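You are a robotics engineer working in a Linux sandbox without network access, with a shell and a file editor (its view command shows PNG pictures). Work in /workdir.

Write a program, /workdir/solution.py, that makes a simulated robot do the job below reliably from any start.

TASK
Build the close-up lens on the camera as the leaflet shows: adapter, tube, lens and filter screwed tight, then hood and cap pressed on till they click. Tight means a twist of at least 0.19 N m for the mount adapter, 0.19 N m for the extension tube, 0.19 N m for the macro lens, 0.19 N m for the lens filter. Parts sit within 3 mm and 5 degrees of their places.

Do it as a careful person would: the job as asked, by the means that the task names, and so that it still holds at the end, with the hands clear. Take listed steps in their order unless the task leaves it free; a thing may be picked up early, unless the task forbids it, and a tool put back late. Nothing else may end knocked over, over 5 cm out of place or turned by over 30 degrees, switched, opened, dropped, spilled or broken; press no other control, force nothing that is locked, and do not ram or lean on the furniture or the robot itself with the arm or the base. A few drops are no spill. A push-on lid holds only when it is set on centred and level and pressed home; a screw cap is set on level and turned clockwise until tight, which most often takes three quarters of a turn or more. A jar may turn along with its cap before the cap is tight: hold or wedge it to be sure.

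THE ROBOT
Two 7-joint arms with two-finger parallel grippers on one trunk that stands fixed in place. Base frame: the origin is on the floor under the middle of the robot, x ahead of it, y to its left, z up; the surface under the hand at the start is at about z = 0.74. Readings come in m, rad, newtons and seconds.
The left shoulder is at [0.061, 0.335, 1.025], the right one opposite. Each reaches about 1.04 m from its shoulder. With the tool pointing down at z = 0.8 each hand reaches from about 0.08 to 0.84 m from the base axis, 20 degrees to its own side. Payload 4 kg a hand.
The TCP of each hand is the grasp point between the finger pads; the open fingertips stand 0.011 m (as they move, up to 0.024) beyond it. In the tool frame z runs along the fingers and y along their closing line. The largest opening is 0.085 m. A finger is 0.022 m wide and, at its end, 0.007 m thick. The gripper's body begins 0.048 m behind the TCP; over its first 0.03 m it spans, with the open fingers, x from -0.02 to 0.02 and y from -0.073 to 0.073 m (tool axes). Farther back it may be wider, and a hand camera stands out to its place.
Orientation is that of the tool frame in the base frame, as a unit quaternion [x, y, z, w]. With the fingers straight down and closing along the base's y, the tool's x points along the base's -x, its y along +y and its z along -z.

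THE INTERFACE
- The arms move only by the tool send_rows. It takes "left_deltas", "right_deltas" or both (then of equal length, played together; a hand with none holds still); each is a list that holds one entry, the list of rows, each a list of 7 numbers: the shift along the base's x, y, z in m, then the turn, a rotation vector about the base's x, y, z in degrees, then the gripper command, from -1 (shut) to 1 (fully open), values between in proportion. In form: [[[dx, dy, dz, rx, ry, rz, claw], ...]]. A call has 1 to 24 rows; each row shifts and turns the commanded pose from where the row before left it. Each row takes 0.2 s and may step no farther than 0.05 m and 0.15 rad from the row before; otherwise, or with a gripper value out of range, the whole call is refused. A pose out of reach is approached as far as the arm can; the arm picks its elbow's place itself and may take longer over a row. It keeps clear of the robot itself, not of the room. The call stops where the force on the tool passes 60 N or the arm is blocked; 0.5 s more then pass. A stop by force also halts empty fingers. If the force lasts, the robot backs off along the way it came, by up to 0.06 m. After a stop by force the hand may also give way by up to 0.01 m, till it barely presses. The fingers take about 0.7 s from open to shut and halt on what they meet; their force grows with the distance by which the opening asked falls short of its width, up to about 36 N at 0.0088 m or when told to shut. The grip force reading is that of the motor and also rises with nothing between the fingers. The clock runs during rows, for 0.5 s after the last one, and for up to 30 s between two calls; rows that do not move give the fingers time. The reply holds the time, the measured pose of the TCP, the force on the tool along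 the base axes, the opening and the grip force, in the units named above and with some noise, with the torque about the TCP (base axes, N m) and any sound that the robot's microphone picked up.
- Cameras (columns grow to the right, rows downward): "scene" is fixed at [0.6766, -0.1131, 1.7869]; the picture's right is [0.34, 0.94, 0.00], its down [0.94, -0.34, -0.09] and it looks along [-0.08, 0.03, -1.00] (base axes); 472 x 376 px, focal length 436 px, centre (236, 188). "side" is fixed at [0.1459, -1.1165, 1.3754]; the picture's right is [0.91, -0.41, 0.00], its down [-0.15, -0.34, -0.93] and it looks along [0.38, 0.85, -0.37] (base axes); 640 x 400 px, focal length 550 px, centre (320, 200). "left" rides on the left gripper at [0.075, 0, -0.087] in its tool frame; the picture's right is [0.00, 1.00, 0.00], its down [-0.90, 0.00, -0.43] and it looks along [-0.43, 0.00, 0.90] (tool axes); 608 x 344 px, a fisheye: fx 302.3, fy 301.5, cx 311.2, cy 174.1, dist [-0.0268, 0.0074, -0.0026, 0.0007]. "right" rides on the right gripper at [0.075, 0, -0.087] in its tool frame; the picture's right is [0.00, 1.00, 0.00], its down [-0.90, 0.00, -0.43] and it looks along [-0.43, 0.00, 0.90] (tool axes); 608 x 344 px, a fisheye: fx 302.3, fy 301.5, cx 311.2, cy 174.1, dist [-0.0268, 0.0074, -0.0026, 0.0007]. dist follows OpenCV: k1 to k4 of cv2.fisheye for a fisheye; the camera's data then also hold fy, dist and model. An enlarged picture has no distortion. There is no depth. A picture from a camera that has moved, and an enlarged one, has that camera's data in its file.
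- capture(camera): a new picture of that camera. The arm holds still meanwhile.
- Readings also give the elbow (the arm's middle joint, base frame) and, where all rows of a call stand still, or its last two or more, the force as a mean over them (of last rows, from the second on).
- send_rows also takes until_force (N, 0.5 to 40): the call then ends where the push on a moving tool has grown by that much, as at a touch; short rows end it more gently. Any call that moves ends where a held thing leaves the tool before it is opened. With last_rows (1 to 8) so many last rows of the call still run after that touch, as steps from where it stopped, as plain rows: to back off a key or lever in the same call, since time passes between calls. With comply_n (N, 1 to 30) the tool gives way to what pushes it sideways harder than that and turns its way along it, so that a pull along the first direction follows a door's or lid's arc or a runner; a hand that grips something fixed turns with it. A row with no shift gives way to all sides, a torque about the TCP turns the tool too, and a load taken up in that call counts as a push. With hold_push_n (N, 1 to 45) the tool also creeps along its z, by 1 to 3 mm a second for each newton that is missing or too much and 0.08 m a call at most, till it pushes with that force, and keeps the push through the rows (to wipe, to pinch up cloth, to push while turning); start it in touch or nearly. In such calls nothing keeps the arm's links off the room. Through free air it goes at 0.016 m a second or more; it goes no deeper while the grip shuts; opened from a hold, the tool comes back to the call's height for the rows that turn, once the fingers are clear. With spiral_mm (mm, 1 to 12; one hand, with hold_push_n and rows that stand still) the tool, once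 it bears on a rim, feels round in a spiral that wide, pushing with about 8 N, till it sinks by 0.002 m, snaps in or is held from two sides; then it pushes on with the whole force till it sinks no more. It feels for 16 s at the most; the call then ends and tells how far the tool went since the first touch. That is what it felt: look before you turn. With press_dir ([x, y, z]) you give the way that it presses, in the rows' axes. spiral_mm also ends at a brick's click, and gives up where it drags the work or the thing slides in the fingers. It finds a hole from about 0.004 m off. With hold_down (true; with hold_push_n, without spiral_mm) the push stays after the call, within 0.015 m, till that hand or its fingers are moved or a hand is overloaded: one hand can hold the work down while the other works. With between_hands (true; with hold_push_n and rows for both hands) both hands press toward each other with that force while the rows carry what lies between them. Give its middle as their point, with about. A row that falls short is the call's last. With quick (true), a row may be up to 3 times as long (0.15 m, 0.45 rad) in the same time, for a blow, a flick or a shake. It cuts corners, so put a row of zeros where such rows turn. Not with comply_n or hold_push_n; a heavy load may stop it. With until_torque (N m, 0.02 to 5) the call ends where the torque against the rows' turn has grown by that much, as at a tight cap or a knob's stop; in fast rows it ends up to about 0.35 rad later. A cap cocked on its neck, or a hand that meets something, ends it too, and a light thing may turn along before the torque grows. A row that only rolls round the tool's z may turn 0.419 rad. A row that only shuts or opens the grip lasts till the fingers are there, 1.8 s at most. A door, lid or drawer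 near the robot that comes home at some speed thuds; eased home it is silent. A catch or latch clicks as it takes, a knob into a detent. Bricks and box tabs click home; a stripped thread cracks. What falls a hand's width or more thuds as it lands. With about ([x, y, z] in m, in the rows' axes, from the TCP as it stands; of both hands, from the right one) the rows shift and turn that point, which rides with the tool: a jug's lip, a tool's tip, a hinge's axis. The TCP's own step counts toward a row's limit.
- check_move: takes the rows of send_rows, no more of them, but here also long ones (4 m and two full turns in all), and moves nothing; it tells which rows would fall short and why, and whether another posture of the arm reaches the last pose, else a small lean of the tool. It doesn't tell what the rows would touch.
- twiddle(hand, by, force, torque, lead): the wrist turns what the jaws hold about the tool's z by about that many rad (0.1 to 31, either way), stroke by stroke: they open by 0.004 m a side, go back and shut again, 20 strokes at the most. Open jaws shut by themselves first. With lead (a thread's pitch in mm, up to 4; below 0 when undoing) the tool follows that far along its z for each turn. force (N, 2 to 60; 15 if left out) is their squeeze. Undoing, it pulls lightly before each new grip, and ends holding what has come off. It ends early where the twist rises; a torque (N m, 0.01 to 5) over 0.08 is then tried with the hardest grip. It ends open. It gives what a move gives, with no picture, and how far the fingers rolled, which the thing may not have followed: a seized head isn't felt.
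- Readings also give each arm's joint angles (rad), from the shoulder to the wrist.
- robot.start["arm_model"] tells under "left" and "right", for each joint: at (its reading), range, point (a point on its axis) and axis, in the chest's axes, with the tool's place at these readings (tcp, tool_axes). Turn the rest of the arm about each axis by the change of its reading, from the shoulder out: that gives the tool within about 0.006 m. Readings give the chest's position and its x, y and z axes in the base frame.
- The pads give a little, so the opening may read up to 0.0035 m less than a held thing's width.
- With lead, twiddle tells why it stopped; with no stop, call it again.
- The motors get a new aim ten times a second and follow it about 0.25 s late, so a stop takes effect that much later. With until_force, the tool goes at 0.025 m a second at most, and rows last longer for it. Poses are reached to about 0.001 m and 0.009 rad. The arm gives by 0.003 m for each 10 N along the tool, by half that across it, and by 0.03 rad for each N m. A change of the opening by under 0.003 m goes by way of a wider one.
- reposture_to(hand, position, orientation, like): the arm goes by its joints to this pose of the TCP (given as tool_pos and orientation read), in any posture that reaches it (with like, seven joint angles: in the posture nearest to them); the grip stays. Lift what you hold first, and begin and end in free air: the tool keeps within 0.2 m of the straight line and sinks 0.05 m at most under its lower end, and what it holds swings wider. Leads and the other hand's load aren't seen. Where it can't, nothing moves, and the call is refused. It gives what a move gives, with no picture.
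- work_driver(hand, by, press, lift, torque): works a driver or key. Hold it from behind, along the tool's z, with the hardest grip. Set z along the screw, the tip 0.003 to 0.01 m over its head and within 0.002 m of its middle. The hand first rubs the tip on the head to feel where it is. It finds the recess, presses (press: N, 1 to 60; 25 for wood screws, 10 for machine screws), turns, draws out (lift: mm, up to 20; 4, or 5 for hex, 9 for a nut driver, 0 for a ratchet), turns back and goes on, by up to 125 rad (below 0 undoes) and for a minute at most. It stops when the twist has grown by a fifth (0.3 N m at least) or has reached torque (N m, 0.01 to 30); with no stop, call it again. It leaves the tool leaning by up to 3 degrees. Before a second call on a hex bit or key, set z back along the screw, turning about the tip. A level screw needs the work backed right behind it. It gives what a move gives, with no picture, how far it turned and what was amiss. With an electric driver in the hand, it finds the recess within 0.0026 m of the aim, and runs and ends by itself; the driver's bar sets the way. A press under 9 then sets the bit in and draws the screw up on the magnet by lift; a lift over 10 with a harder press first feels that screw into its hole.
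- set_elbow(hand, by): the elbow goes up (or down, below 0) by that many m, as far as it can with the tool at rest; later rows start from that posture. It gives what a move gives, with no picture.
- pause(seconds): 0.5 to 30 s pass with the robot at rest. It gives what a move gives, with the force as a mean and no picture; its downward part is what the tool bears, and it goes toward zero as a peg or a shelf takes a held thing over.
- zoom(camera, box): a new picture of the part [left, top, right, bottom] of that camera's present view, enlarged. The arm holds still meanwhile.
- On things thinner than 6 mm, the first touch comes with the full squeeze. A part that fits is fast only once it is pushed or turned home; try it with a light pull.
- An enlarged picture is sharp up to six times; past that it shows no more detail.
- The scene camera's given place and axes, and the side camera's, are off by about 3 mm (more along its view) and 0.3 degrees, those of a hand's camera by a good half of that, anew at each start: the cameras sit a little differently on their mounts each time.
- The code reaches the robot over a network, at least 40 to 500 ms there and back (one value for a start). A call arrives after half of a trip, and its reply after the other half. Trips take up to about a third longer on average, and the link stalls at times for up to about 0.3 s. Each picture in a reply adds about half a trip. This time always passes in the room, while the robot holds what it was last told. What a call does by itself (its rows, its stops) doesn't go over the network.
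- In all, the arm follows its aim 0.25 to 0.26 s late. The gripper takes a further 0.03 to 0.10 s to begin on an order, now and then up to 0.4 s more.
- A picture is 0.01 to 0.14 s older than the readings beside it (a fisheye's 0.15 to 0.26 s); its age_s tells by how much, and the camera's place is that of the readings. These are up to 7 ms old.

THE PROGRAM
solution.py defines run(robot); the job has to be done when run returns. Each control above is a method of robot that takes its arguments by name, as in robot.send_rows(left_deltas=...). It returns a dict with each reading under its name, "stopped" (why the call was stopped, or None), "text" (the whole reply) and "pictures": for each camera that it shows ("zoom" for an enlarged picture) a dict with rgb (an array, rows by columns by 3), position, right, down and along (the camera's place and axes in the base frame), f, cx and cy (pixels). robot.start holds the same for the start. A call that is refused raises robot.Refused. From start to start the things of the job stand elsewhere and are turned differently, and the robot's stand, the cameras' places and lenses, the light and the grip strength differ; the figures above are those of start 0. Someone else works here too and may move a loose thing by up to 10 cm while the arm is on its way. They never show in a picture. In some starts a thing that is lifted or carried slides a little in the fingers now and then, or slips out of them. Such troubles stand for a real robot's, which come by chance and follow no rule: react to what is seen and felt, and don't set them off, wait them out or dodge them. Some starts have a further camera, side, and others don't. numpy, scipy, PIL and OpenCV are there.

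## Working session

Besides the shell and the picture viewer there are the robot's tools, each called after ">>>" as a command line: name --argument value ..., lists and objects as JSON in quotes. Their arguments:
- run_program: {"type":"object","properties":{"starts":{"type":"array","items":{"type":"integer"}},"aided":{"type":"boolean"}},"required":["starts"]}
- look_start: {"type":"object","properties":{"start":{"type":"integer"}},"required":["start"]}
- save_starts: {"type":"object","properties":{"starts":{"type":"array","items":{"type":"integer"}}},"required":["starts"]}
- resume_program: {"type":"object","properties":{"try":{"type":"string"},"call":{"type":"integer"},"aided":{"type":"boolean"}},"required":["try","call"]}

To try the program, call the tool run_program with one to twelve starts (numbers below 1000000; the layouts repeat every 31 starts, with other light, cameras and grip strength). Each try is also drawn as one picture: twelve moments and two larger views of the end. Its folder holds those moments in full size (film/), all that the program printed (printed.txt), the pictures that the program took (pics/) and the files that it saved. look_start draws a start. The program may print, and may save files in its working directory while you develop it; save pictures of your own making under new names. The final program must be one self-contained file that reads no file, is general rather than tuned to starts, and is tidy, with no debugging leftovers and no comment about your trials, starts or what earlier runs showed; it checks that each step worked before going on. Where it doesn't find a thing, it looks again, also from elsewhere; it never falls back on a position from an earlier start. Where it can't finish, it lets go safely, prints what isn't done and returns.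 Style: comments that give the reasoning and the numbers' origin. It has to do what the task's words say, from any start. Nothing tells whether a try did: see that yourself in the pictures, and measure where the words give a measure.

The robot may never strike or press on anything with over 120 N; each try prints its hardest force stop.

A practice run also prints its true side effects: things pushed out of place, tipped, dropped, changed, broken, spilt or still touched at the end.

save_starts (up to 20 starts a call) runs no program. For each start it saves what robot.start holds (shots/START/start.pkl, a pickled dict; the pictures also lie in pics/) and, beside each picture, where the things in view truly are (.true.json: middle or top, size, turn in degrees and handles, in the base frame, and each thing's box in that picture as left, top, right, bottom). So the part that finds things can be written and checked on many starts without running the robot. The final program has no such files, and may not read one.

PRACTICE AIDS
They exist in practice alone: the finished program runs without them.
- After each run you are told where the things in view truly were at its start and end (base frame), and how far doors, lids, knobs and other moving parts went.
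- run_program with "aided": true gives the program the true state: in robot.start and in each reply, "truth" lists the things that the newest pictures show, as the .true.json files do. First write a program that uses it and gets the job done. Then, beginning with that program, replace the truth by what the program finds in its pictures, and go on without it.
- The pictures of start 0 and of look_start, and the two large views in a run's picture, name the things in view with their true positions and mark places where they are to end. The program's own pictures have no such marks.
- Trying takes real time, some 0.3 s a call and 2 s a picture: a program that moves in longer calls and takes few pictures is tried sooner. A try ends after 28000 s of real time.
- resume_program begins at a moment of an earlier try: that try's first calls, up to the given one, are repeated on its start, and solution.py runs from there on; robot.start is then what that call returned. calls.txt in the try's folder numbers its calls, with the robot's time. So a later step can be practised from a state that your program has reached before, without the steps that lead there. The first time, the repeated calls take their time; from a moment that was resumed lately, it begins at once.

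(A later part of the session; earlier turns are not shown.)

```bash
cd /workdir && ls && wc -l src/* && cat build.py && cat src/00_head.py src/10_parts.py
```

```text
build.py
dev
m.png
pics
runs
shots
show_truth.py
solution.py
src
start0
   92 src/00_head.py
  124 src/10_parts.py
  140 src/20_vision.py
  140 src/30_site.py
  188 src/40_search.py
  237 src/50_hand.py
  147 src/60_plan.py
  487 src/70_job.py
 1555 total
import glob,sys
src=''.join(open(f).read() for f in sorted(glob.glob('/workdir/src/*.py'))).rstrip()+'\n'
open('/workdir/dev/sol.py','w').write(src)
if len(sys.argv)>1:
    if sys.argv[1]!='final': src+=open('/workdir/dev/%s.py'%sys.argv[1]).read()
    open('/workdir/solution.py','w').write(src)
"""Build the close-up lens: screw on adapter, tube, lens and filter, then click on hood and cap.

All six parts are bodies of revolution, so one model serves throughout: the circles (rims) that a
part shows as edges in a picture. The hand cameras are first calibrated on the camera's mount. Each
part is then found, gripped, measured in the hand, set into the part below, let go, looked at, and
fastened with an upright grip. Whatever goes wrong on the way raises a Setback, after which the
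part is looked for again and the work goes on from where it lies.

Lengths are in metres unless multiplied by MM, angles in degrees unless said otherwise.
"""
import collections
import functools
import itertools

import cv2
import numpy as np
from scipy.spatial.transform import Rotation

MM = 0.001
AHEAD, LEFT, UP = np.eye(3)
RANDOM = np.random.default_rng(0)


class Setback(Exception):
    """A step did not work out; the job can go on after a new look."""


class Bump(Setback):
    """A hand touched something that was not known to be there."""


class Hopeless(Exception):
    """The job cannot be finished."""


# ------------------------------------------------------------------------------------- geometry

def unit(v):
    return v / np.linalg.norm(v, axis=-1, keepdims=True)


def length(v):
    return np.linalg.norm(v, axis=-1)


def angle(a, b):
    return np.degrees(np.arccos(np.clip((a * b).sum(-1), -1, 1)))


def frame(z, towards=AHEAD):
    """Rows x, y, z of a frame with this z, its x on the side of `towards`."""
    y = unit(np.cross(z, np.add(towards, [3e-7, 2e-7, 1e-7])))
    return np.stack([np.cross(y, z), y, z], -2)


def turn(axis, degrees):
    """Rotation matrices about a unit axis."""
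    return Rotation.from_rotvec(np.radians(degrees)[..., None] * np.asarray(axis)).as_matrix()


def swing(a, b):
    """The smallest rotation that takes direction a to direction b."""
    return turn(unit(np.cross(a, b) + [1e-12, 0, 0]), angle(a, b))


def circles(rings, count):
    """Points and tangents on circles about the z axis, each given as (radius, z)."""
    around = (np.arange(count) + 0.5) * 2 * np.pi / count
    cos, sin = np.tile(np.cos(around), len(rings)), np.tile(np.sin(around), len(rings))
    radius, z = np.repeat(rings, count, 0).T
    return np.c_[radius * cos, radius * sin, z], np.c_[-sin, cos, 0 * cos]


class Pose:
    """Where a part is: its middle, and its axis from spigot to socket."""

    def __init__(self, middle, axis=UP):
        self.middle = np.array(middle, float)
        self.axis = unit(np.array(axis, float))

    @property
    def tilt(self):
        return angle(self.axis, UP)

    def out_of(self, position, rotation):
        """This pose, given in a tool's frame, in the base frame."""
        return Pose(position + rotation @ self.middle, rotation @ self.axis)

    def into(self, position, rotation):
        """This pose, given in the base frame, in a tool's frame."""
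        return Pose((self.middle - position) @ rotation, self.axis @ rotation)


# ---------------------------------------------------------------------------------------- parts

SPIGOT = 5 * MM    # the narrower foot of each part, which goes into the part below
PITCH = 1 * MM     # of all the threads; each takes three turns


class Part:
    """A body of revolution. Its section and rims are (radius, height over the foot) in mm."""

    CELL = 0.2 * MM

    def __init__(self, name, colour, screwed, section, rims):
        self.name, self.colour, self.screwed = name, colour, screwed
        self.proud = 3 * PITCH if screwed else 1.3 * MM    # how much higher it stands till it is fastened
        section = np.array(section, float) * MM
        self.radius, self.height = section.max(0)
        self.rims = np.array(rims, float) * MM - [0, self.height / 2]
        # The section as a bitmap, shrunk by 0.6 mm so that a rim does not hide itself.
        solid = np.zeros((int(self.height / self.CELL) + 4, int(self.radius / self.CELL) + 4), np.uint8)
        cv2.fillPoly(solid, [np.round(section / self.CELL + [0, 1]).astype(np.int32)], 1)
        self.solid = cv2.erode(solid, np.ones((7, 7), np.uint8))

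    def skin(self, pose, step=4 * MM):
        """Points on the cylinder that encloses the part."""
        half = self.height / 2
        flank = [(self.radius, z) for z in np.linspace(-half, half, int(self.height / step) + 2)]
        ends = [(r, z) for r in np.arange(0, self.radius, step) for z in (-half, half)]
        points, _ = circles(flank + ends, int(2 * np.pi * self.radius / step))
        return pose.middle + points @ frame(pose.axis)

    def drop(self, axis):
        """How far the lowest point lies under the middle, for any direction of the axis."""
        cos = np.asarray(axis)[..., 2:]
        return (self.rims[:, 0] * np.sqrt(np.maximum(1 - cos ** 2, 0)) - self.rims[:, 1] * cos).max(-1)

    def edges(self, pose, eye, count=48):
        """Points and tangents of the rims and flanks that show from `eye`."""
        axes = frame(pose.axis, eye - pose.middle)
        eye = axes @ (eye - pose.middle)
        points, tangents = circles(self.rims, count)
        steps = np.arange(1.2 * MM, np.hypot(2 * self.radius, self.height), 1.2 * MM)
        ray = points[:, None] + steps[:, None] * unit(eye - points)[:, None]
        row = np.clip((ray[..., 2] + self.height / 2) / self.CELL + 1.5, 0, self.solid.shape[0] - 1)
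        column = np.minimum(length(ray[..., :2]) / self.CELL + 0.5, self.solid.shape[1] - 1)
        free = ~self.solid[row.astype(int), column.astype(int)].any(1)
        points, tangents = points[free], tangents[free]
        if eye[0] > 1.2 * self.radius:
            radius = self.radius + 0.2 * MM    # knurls stand out by this much
            step = 2 * np.pi * radius / count * length(eye) / eye[0]
            x = radius ** 2 / eye[0]
            flanks = [(x, side * np.sqrt(radius ** 2 - x ** 2), z - self.height / 2) for side in (-1, 1)
                      for z in np.arange(SPIGOT + step / 2, self.height - step / 4, step)]
            points = np.r_[points, np.reshape(flanks, (-1, 3))]
            tangents = np.r_[tangents, np.tile(UP, (len(flanks), 1))]
        return pose.middle + points @ axes, tangents @ axes


def ring_section(bore, spigot, radius, height, socket):
    """Section of a ring with a spigot below and a 6 mm deep socket above."""
    return [(bore, 0), (spigot - 1, 0), (spigot, 1), (spigot, 5), (radius, 5), (radius, height),
            (socket, height), (socket, height - 6), (bore, height - 6)]


# The sizes were measured in close pictures of the parts from several sides, to about 0.1 mm.
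ADAPTER = Part("mount adapter", "silver", True, ring_section(20.8, 23.1, 28, 19, 21.6),
               [(21, 0), (23.1, 0.9), (27.9, 5.4), (27.45, 19), (21.9, 19), (20.8, 12.7)])
TUBE = Part("extension tube", "black", True, ring_section(18.8, 21, 25, 33, 21.6),
            [(18.8, 0), (21.1, 0.9), (24.9, 5.4), (24.9, 32.4), (21.6, 32.1), (18.8, 26.8),
             (25.1, 22.9), (25.1, 29.1)])    # the last two bound its blue band
LENS = Part("macro lens", "black", True,
            [(0, 1.5), (18.8, 1.5)] + ring_section(18.8, 21, 27, 63, 23.7) + [(18.8, 55), (0, 55)],
            [(18.8, 0.6), (21.1, 1.5), (26.95, 6.2), (26.9, 62.3), (24, 62.8), (18.7, 56.7),
             (27.3, 7.8), (27.35, 13.2), (27.2, 55.85), (27.2, 58.5)])    # and its two bright bands
FILTER = Part("lens filter", "gold", True,
              [(0, 2), (20.75, 2)] + ring_section(20.75, 23.1, 26, 13, 23.7) + [(20.75, 5), (0, 5)],
              [(20.7, 0), (23, 1), (25.95, 4.9), (25.45, 13), (24, 12.8), (20.75, 6.7)])
HOOD = Part("lens hood", "black", False, ring_section(20.75, 23.1, 27, 31, 24.5),
            [(20.8, 0.3), (23.1, 1.2), (26.9, 5.8), (26.85, 30.75), (24.55, 30.25), (20.75, 25)])
CAP = Part("hood cap", "red", False,
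           [(0, 0), (23, 0), (24.1, 1), (24.1, 5), (28, 5), (28, 13), (26, 14), (0, 14)],
           [(24.05, 0.8), (27.75, 4.8), (27.7, 12.85), (20, 13.7)])
MOUNT = Part("camera's mount", "silver", False, [(23.2, 0), (29, 0), (29, 2), (24, 2), (23.2, 1.2)],
             [(28.95, 2), (24.15, 2)])
PARTS = [ADAPTER, TUBE, LENS, FILTER, HOOD, CAP]    # in the leaflet's order


# -------------------------------------------------------------------------------------- gripper

def fingertip(opening):
    """How far the fingertips stand beyond the TCP: 11 mm when open, 24 mm when shut, and between
    these they swing on links of 57 mm."""
    return np.sqrt((57 * MM) ** 2 - (opening / 2 - 6.2 * MM) ** 2) - 33 * MM


def gripper_blocks(opening):
    """The gripper as blocks of eight corners in the tool frame, the fingers' blocks first.

    Sizes are from the robot's description and from pictures of one hand taken by the other.
    Each solid is a run of sections (z, x from, x to, y from, y to) in mm."""
    inner, tip = opening / 2 / MM, fingertip(opening) / MM
    finger = np.array([(tip, -11, 11, inner, inner + 7), (tip - 7, -11, 11, inner, inner + 14),
                       (tip - 36, -11, 11, inner, inner + 17), (tip - 46, -17, 17, inner - 8, inner + 34),
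                       (-85, -17, 17, 0, 70)])
    solids = [finger, finger * [1, 1, 1, -1, -1],
              [(-48, -20, 20, -40, 40), (-73, -36, 36, -36, 36), (-200, -36, 36, -36, 36),
               (-310, -50, 50, -50, 50)],
              [(-83, -55, -30, -30, 30), (-119, -55, -30, -30, 30)],
              [(-86, 36, 98, -15, 15), (-116, 36, 98, -15, 15), (-142, 36, 79, -52, 52), (-166, 36, 79, -52, 52)]]
    return MM * np.array([[[(x0, y0, z), (x1, y0, z), (x1, y1, z), (x0, y1, z)] for z, x0, x1, y0, y1 in pair]
                          for solid in solids for pair in zip(solid, solid[1:])])


@functools.lru_cache(maxsize=None)
def gripper_skin(opening):
    """Points on the gripper's sides, 5 mm apart at the pads and wider apart farther back."""
    points = []
    for front, back in gripper_blocks(opening):
        step = 5 * MM + max(-front[0, 2], 0) / 6
        for corners in np.linspace(front, back, int((front[0, 2] - back[0, 2]) / step) + 2):
            for a, b in zip(corners, np.roll(corners, 1, 0)):
                points.extend(np.linspace(a, b, int(length(b - a) / step) + 1, endpoint=False))
    return np.array(points)
```

```bash
cd /workdir && cat src/50_hand.py src/60_plan.py
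```

```text
# ---------------------------------------------------------------------------------------- hands

FULLY_OPEN = 85 * MM
WRIST, UPPER_ARM, FOREARM = 0.3095, 0.42, 0.314    # from the arm's model; WRIST lies behind the TCP
CAMERA = np.array([0.075, 0, -0.087])              # the hand camera's place and axes in the tool frame
CAMERA_AXES = np.array([[0, 1, 0], [-0.9, 0, -0.43], [-0.43, 0, 0.9]])
HEADROOM = 15 * MM    # kept over everything on the way, since the arm cuts corners


class Link:
    """The robot with its newest readings."""

    def __init__(self, robot):
        self.robot, self.readings = robot, dict(robot.start)
        self.latched = 0    # hood and cap each snap as they take, and pop as they let go

    def call(self, control, **arguments):
        try:
            reply = getattr(self.robot, control)(**arguments)
        except self.robot.Refused as refusal:
            raise Setback(f"{control} was refused: {refusal}") from None
        self.readings.update(reply)
        heard = str(reply.get("heard"))
        self.latched += heard.count("snap") - heard.count("pop")
        return reply


def leg(start, end, long_way):
    """Positions and rotations, half a row apart, between two tool poses. The tool's z tips straight
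    over, while the hand rolls about it the short or the long way round."""
    tip = Rotation.from_matrix(swing(start[1][:, 2], end[1][:, 2]))
    roll = Rotation.from_matrix((tip.as_matrix() @ start[1]).T @ end[1]).as_rotvec()[2]
    roll -= long_way * np.copysign(2 * np.pi, roll)
    rows = int(max(length(end[0] - start[0]) / 0.04, np.hypot(tip.magnitude(), roll) / 0.135)) + 1
    share = np.linspace(0, 1, 2 * rows + 1)[:, None]
    return (start[0] + share * (end[0] - start[0]),
            Rotation.from_rotvec(share * tip.as_rotvec()).as_matrix() @ start[1]
            @ Rotation.from_rotvec(share * roll * UP).as_matrix())


def placed(points, positions, rotations):
    """Points of the tool frame in the base frame, for each of several tool poses."""
    return positions[..., None, :] + points @ np.swapaxes(rotations, -1, -2)


class Hand:
    """One arm with its gripper and camera. A tool pose is a pair (position, rotation matrix)."""

    def __init__(self, link, name):
        self.link, self.name = link, name
        self.side = 1 if name == "left" else -1
        start = link.robot.start
        joints = start["arm_model"][name]["point"]
        self.shoulder = np.add(start["chest position"], [*joints[0][:2], joints[1][2]])
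        self.lens = start["pictures"][name]
        self.easy_posture = list(start[name + "_joint angles"])
        self.parking = np.array([0.35, 0.45 * self.side, 1.08]), frame(-UP, -self.side * LEFT).T
        self.camera_error = np.zeros(3)
        self.aim, self.opening = self.position, FULLY_OPEN    # what arm and fingers were last told
        self.part = self.grip = None    # the part in the hand, and its pose in the tool frame

    def reading(self, name):
        return np.array(self.link.readings[f"{self.name}_{name}"], float)

    @property
    def position(self):
        return self.reading("tool_pos")

    @property
    def rotation(self):
        return Rotation.from_quat(self.reading("orientation")).as_matrix()

    @property
    def pose(self):
        return self.position, self.rotation

    @property
    def parked(self):
        return length(self.position - self.parking[0]) < 0.03

    def spans(self, part):
        """Whether the fingers stand as wide as this part; the pads give by up to 3.5 mm."""
        return -4 * MM < self.reading("grip_width") - 2 * part.radius < 2.5 * MM

    # Reach

    def posture(self, positions, rotations):
        """With the elbow straight up: the distance from shoulder to wrist, the wrist's bend, and the
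        hand's roll away from the last joint's limit, where the camera points back along the forearm."""
        line = positions - WRIST * rotations[..., 2] - self.shoulder
        along, reach = unit(line), np.clip(length(line), 0.2, 0.733)[..., None]
        to_elbow = (UPPER_ARM ** 2 - FOREARM ** 2 + reach ** 2) / (2 * reach)
        rise = np.sqrt(UPPER_ARM ** 2 - to_elbow ** 2)
        back = unit((to_elbow - reach) * along + rise * unit(UP - along * along[..., 2:]))
        roll = np.arctan2((back * rotations[..., 1]).sum(-1), (back * rotations[..., 0]).sum(-1))
        return length(line), angle(-back, rotations[..., 2]), self.side * np.degrees(roll) % 360

    def strain(self, positions, rotations):
        """A cost for each tool pose: 0 where it is easy, infinite where it is out of reach.

        The arm is straight at 0.734 m and the wrist bends by 117 degrees at most. The elbow really
        stands up to 45 degrees outward, which widens the band of rolls that cannot be reached."""
        reach, bend, roll = self.posture(positions, rotations)
        cost = (np.maximum(np.abs(reach - 0.52) - 0.17, 0) / 0.025 + np.maximum(np.abs(bend - 60) - 35, 0) / 12
                + np.maximum(np.abs(roll - 150) - 100, 0) / 50)
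        able = (reach > 0.3) & (reach < 0.722) & (bend > 12) & (bend < 110) & (roll > 10) & (roll < 305)
        return np.where(able, cost, np.inf)

    # Moving

    def row(self, shift=(0, 0, 0), twist=(0, 0, 0)):
        return [*map(float, shift), *map(float, twist), float(2 * self.opening / FULLY_OPEN - 1)]

    def rows(self, poses, step, sweep=0.14):
        """Rows through these tool poses, each at most `step` m and `sweep` rad."""
        rows = []
        for (p0, r0), (p1, r1) in zip([(self.aim, self.rotation)] + poses, poses):
            twist = Rotation.from_matrix(r1 @ r0.T).as_rotvec()
            count = int(np.ceil(max(length(p1 - p0) / step, length(twist) / sweep) - 1e-6))
            rows += [self.row((p1 - p0) / count, np.degrees(twist) / count) for _ in range(count)]
        return rows

    def send(self, rows, **options):
        """Play rows. Returns whether they ended at a touch that `until_force` asked for."""
        for first in range(0, len(rows), 24):
            part = rows[first:first + 24]
            stopped = self.link.call("send_rows", **{self.name + "_deltas": [part]}, **options)["stopped"]
            # Rows add up from the commanded pose, which each move misses anew by about 0.4 mm.
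            # So the reading only corrects the sum gently, unless the robot has changed the aim itself.
            self.aim = self.aim + np.sum(part, 0)[:3]
            astray = stopped or "hold_push_n" in options or length(self.position - self.aim) > 3 * MM
            self.aim = self.aim + (1 if astray else 0.25) * (self.position - self.aim)
            self.check_load()
            if stopped and "as much as was asked" not in stopped:
                raise Setback(stopped)
            if stopped:
                return True
        return False

    def act(self, control, **arguments):
        """Use a control that moves the arm by itself."""
        reply = self.link.call(control, hand=self.name, **arguments)
        self.aim = self.position
        return reply

    def check_load(self):
        if self.part and self.reading("grip_width") < 2 * self.part.radius - 8 * MM:
            part, self.part = self.part, None
            raise Setback(f"the {part.name} slipped out of the {self.name} hand")

    def follow(self, poses, step=0.045, **options):
        """Move through tool poses, then rest for two rows, as long as a picture may lag."""
        return self.send(self.rows(poses, step) + [self.row()] * 2, **options)

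    def creep(self, position, rotation=None):
        """Move straight to a tool pose among things, giving up at a touch."""
        rotation = self.rotation if rotation is None else rotation
        if self.follow([(position, rotation)], 10 * MM, until_force=5):
            raise Bump(f"the {self.name} hand met something")

    def set_opening(self, opening):
        self.opening = min(opening, FULLY_OPEN)
        self.send([self.row()])

    def let_go(self, opening):
        self.part = None
        self.set_opening(opening)

    # Finding a way

    def skin(self):
        if self.part:
            return np.r_[gripper_skin(2 * self.part.radius), self.part.skin(self.grip, 8 * MM)]
        return gripper_skin(FULLY_OPEN)

    def lifted(self, positions, rotations, heights):
        """The tool poses of a leg that is raised over all in its way, with an upright rise and descent."""
        points = placed(self.skin(), positions, rotations)
        lift = np.maximum(HEADROOM - heights.gap(points, 10 * MM), OVER_LOOSE_PARTS - points[..., 2].min(-1))
        lift = np.lib.stride_tricks.sliding_window_view(np.pad(np.maximum(lift, 0), 1), 3).max(1)
        z = positions[:, 2] + lift
        z = np.minimum(np.maximum.accumulate(z), np.maximum.accumulate(z[::-1])[::-1])
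        return [*zip(np.c_[positions[:, :2], z][::2], rotations[::2]), (positions[-1], rotations[-1])]

    def can_follow(self, poses):
        """Ask the robot; it takes 24 long rows, so the middle of a long way is thinned out."""
        if len(poses) > 24:
            poses = [poses[i] for i in np.linspace(0, len(poses) - 5, 20).astype(int)] + poses[-4:]
        rows = self.rows(poses, 1.0, np.pi) or [self.row()]
        return "fall short" not in self.link.call("check_move", **{self.name + "_deltas": [rows]})["text"]

    def way_to(self, goal, heights, onward=()):
        """Tool poses that lead to a goal from where the hand can go `onward`, or None."""
        def legs(start, end):
            return sorted((leg(start, end, long_way) for long_way in (False, True)),
                          key=lambda poses: np.isinf(self.strain(*poses)).sum() + 0.02 * len(poses[0]))

        midway = np.array([0.45, 0.2 * self.side, 1.0]), self.parking[1]
        direct = [[one] for one in legs(self.pose, goal)]
        for choice in direct + [[first, legs(midway, goal)[0]] for first in legs(self.pose, midway)]:
            way = [pose for one in choice for pose in self.lifted(*one, heights)]
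            if self.can_follow(way + list(onward)):
                return way
        return None

    def park(self, heights):
        if self.parked:
            return
        way = self.way_to(self.parking, heights)
        if way:
            self.follow(way)
            return
        # The arm has got into an awkward posture. Its joints can undo that, high over the table.
        self.follow([(np.array([*self.position[:2] - [0.05, 0], 1.05]), self.rotation)])
        self.act("reposture_to", position=self.parking[0].tolist(), like=self.easy_posture,
                 orientation=Rotation.from_matrix(self.parking[1]).as_quat().tolist())

    # Seeing

    def zoom(self, box):
        """An enlarged picture, corrected for the camera's error and with the fingers masked."""
        shot = self.link.call("zoom", camera=self.name, box=[int(edge) for edge in box])["pictures"]["zoom"]
        picture = Picture(shot, self.rotation @ self.camera_error)
        for block in gripper_blocks(self.reading("grip_width"))[:9]:
            picture.hide(placed(block.reshape(-1, 3), *self.pose))
        return picture

    def look(self, target, radius):
        """A picture of a ball around the target. In a fisheye, pixels go with the angle off the axis."""
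        sight = CAMERA_AXES @ ((target - self.position) @ self.rotation - CAMERA)
        focal, size = self.lens["f"], np.array(self.lens["rgb"].shape[1::-1])
        pixel = [self.lens["cx"], self.lens["cy"]] + focal * np.radians(angle(unit(sight), UP)) * unit(sight[:2])
        half = int(np.clip(focal * np.arctan(radius / length(sight)), size[0] / 12, size[1] / 2))
        pixel = np.clip(np.round(pixel), half, size - half)
        return self.zoom([*pixel - half, *pixel + half])


# ------------------------------------------------------------------------------------- planning

HOVER = 65 * MM    # the hand stops this far from a grip, to look and then to creep in
AROUND = turn(UP, np.arange(0, 360, 10))
STEEPEST = 75      # with the tool tilted further, the elbow would come near the table

# A way for a hand to stand at a part: its tool pose, the fingers' opening and the direction out of there.
Stance = collections.namedtuple("Stance", "cost hand position rotation opening exit")


def cheapest_first(stances):
    return sorted(stances, key=lambda stance: stance.cost)


@functools.lru_cache(maxsize=None)
def grips(part):
    """The ways to hold a part by its flank, as (cost, pose in the tool frame), the firmest first."""
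    tip, found = fingertip(2 * part.radius), []
    flank = np.arange(SPIGOT, part.height, 0.5 * MM) - part.height / 2
    leans = np.array([0, 7, 14, 22, 30, 40, 50, 60, 70, 80])
    for lean in np.radians(np.unique(np.r_[leans, 90, 180 - leans, 180 + leans, 270, 360 - leans] % 360)):
        axis = np.array([np.sin(lean), 0, -np.cos(lean)])
        # Some point of the axis lies on the fingertips' edge or, for a grip from the side, behind it.
        spots = [(x, 0) for x in (0, -4, 4, -8, 8)] if abs(axis[2]) > 0.55 else [(0, 0), (0, 7), (0, 14)]
        for (x, depth), along in itertools.product(spots, np.arange(3 * MM, part.height, max(2 * MM, part.height / 9))):
            grip = Pose(np.array([x * MM, 0, tip - depth * MM]) + (part.height / 2 - along) * axis, axis)
            line = grip.middle + flank[:, None] * axis
            touching = line[(np.abs(line[:, 0]) < 10.5 * MM) & (line[:, 2] < tip)]
            # 42 mm behind the tips the fingers' links stand inward, and the palm is 48 mm behind the TCP.
            if len(touching) >= 8 and line[:, 2].min() > tip - 40 * MM and grip.middle[2] - part.drop(axis) > -44 * MM:
                middle = touching.mean(0)
                found.append((20 / len(touching) + (middle[0] / (7 * MM)) ** 2 + 2 * MM / (tip - touching[:, 2].min())
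                              + length(middle - grip.middle) / (40 * MM), grip))
    return sorted(found, key=lambda item: item[0])


def tool_poses(grip, pose):
    """The tool poses, all round the part's axis, that have a part held as `grip` at `pose`."""
    rotations = frame(pose.axis, AHEAD if abs(pose.axis[2]) > 0.99 else UP).T @ AROUND @ frame(grip.axis)
    return pose.middle - rotations @ grip.middle, rotations


def stances(hand, part, grip, pose, heights, limit=np.inf, slide=None):
    """The stances under a cost limit in which a hand can take or leave a part, the cheapest first.
    With `slide`, the hand must also be free to shift the part that way."""
    positions, rotations = tool_poses(grip, pose)
    tilts = angle(rotations[..., 2], -UP)
    if tilts.min() > min(STEEPEST, 20 * limit):
        return []
    # The way out is as nearly upward as the part between the fingers allows.
    exits = unit(UP - 0.999 * rotations[..., 1] * rotations[..., 2:, 1])
    cost = np.where(tilts < STEEPEST, tilts / 20 + 4 * (1 - exits[:, 2]), np.inf) + np.maximum(
        hand.strain(positions, rotations), hand.strain(positions + HOVER * exits, rotations))

    def price(room):
        return cost + 5 * MM / np.maximum(room, 1e-9) - 0.5

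    def narrowed(room, opening, shifts, asked=True):
        room, left = room.copy(), (price(room) < min(limit, 100)) & asked
        if left.any():
            points = placed(gripper_skin(opening), (positions + shifts)[left], rotations[left])
            room[left] = np.minimum(room[left], heights.room(points))
        return room

    shut = narrowed(np.full(len(cost), HeightMap.MARGINS[-1]), 2 * part.radius, 0)
    for share in np.linspace(0, 1, 9)[1:] if slide is not None else []:
        shut = narrowed(shut, 2 * part.radius, share * slide)
    found = []
    for opening, penalty in ((2 * part.radius + 18 * MM, 0.0), (2 * part.radius + 8 * MM, 1.2)):
        room = narrowed(shut, opening, 0)
        for out in (HOVER / 3, HOVER):
            room = narrowed(room, opening, out * exits, exits[:, 2] < 0.999)
        found += [Stance(total, hand, positions[i], rotations[i], opening, exits[i])
                  for i, total in enumerate(price(room) + penalty) if total < min(limit, 100)]
        shut = shut * (room < shut)    # a narrow opening is only of use where the wide one was hemmed in
    return cheapest_first(found)


def viewpoints(hand, target, seen_at, camera_side, heights):
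    """Stances that have the target at `seen_at` in the tool frame and the camera about on the given
    side of the hand. The tool leans outward where it could not reach otherwise."""
    leans = np.repeat(np.arange(0, 50, 7), len(AROUND))
    outward = unit((target - hand.shoulder) * [1, 1, 0])
    rotations = turn(np.cross(outward, UP), leans) @ frame(-UP, camera_side).T @ np.tile(AROUND, (8, 1, 1))
    positions = target - rotations @ seen_at
    points = placed(gripper_skin(FULLY_OPEN), positions, rotations)
    free = (heights.gap(points, 10 * MM) > HEADROOM) & (points[..., 2].min(-1) > OVER_LOOSE_PARTS)
    sight = target + np.linspace(0.3, 1, 20)[:, None] * (positions + rotations @ CAMERA - target)[:, None]
    cost = (hand.strain(positions, rotations) + leans / 14 + angle(rotations[..., 0], unit(camera_side)) / 20
            + 3 * (heights.gap(sight, 10 * MM) < 0))
    return cheapest_first(Stance(cost[i], hand, positions[i], rotations[i], FULLY_OPEN, 0 * UP)
                          for i in np.flatnonzero(free & np.isfinite(cost)))


def free_spot(site, avoid=()):
    """A place on the table before the board, in easy reach of both hands and away from other parts."""
    front = site.from_board([-0.12, 0])[0]
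    spots = np.array([(front - back, y) for back in (0.075, 0.12) for y in np.arange(-0.24, 0.25, 0.04)])
    taken = np.array([(9.0, 9.0), *avoid, *(pose.middle[:2] for pose in site.loose.values())])
    space = np.minimum(length(spots[:, None] - taken).min(1), 0.14)
    return spots[np.argmax(space - 0.1 * np.abs(spots[:, 1]) + 0.1 * spots[:, 0])]


def destinations(site, hand, part, spot):
    """Where a hand may take a part, as (name, pose, cost of the handling that is still to come)."""
    standing = [*spot, TABLE + part.height / 2]
    due = [("stack", site.home(part, part.proud), 0)] if part is site.due else []
    # A part that is longer than its radius lies still on its side; a flat ring would fall over.
    return due + [("table", Pose(standing), 5), ("other hand", None, 7), ("table", Pose(standing, -UP), 13),
                  ("table", Pose([*spot, TABLE + part.radius], hand.side * LEFT), 9 + 8 * (part.height < part.radius))]


def deliveries(site, hand, part, grip, spot, heights, limit=np.inf):
    """The cheapest thing to do with a part held as `grip`: (cost, name, pose, stances), or None."""
    best = None
    for name, pose, later in destinations(site, hand, part, spot):
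        if later >= limit:
            continue
        if pose:
            ways = stances(hand, part, grip, pose, heights, limit - later)
            cost = later + ways[0].cost if ways else np.inf
        else:    # the other hand takes it by the socket, which must point away from this one
            ways, askew = [], angle(grip.axis, UP)
            cost = later + askew / 10 if askew < 25 else np.inf
        if cost < limit:
            best, limit = (cost, name, pose, ways), cost
    return best


def pickups(site, hands, part, pose, heights, spot, failed):
    """Stances to pick a part up, priced with all that has to follow, the cheapest first.
    Those that are like a stance in which it has `failed` cost more."""
    def doubt(way):
        return 3 * sum(length(way.position - bad.position) < 20 * MM
                       and abs(way.rotation[:, 1] @ bad.rotation[:, 1]) > 0.9 for bad in failed)

    found, limit, slide = [], 40.0, site.way_out(part, pose)
    for (firmness, grip), hand in itertools.product(grips(part), hands):
        ways = cheapest_first(way._replace(cost=firmness + way.cost + doubt(way))
                              for way in stances(hand, part, grip, pose, heights, limit - firmness, slide))
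        then = ways and deliveries(site, hand, part, grip, spot, heights, limit - ways[0].cost)
        if then:
            found += [way._replace(cost=way.cost + then[0]) for way in ways[:8]]
            limit = min(limit, ways[0].cost + then[0] + 0.2)
    return cheapest_first(found)
```

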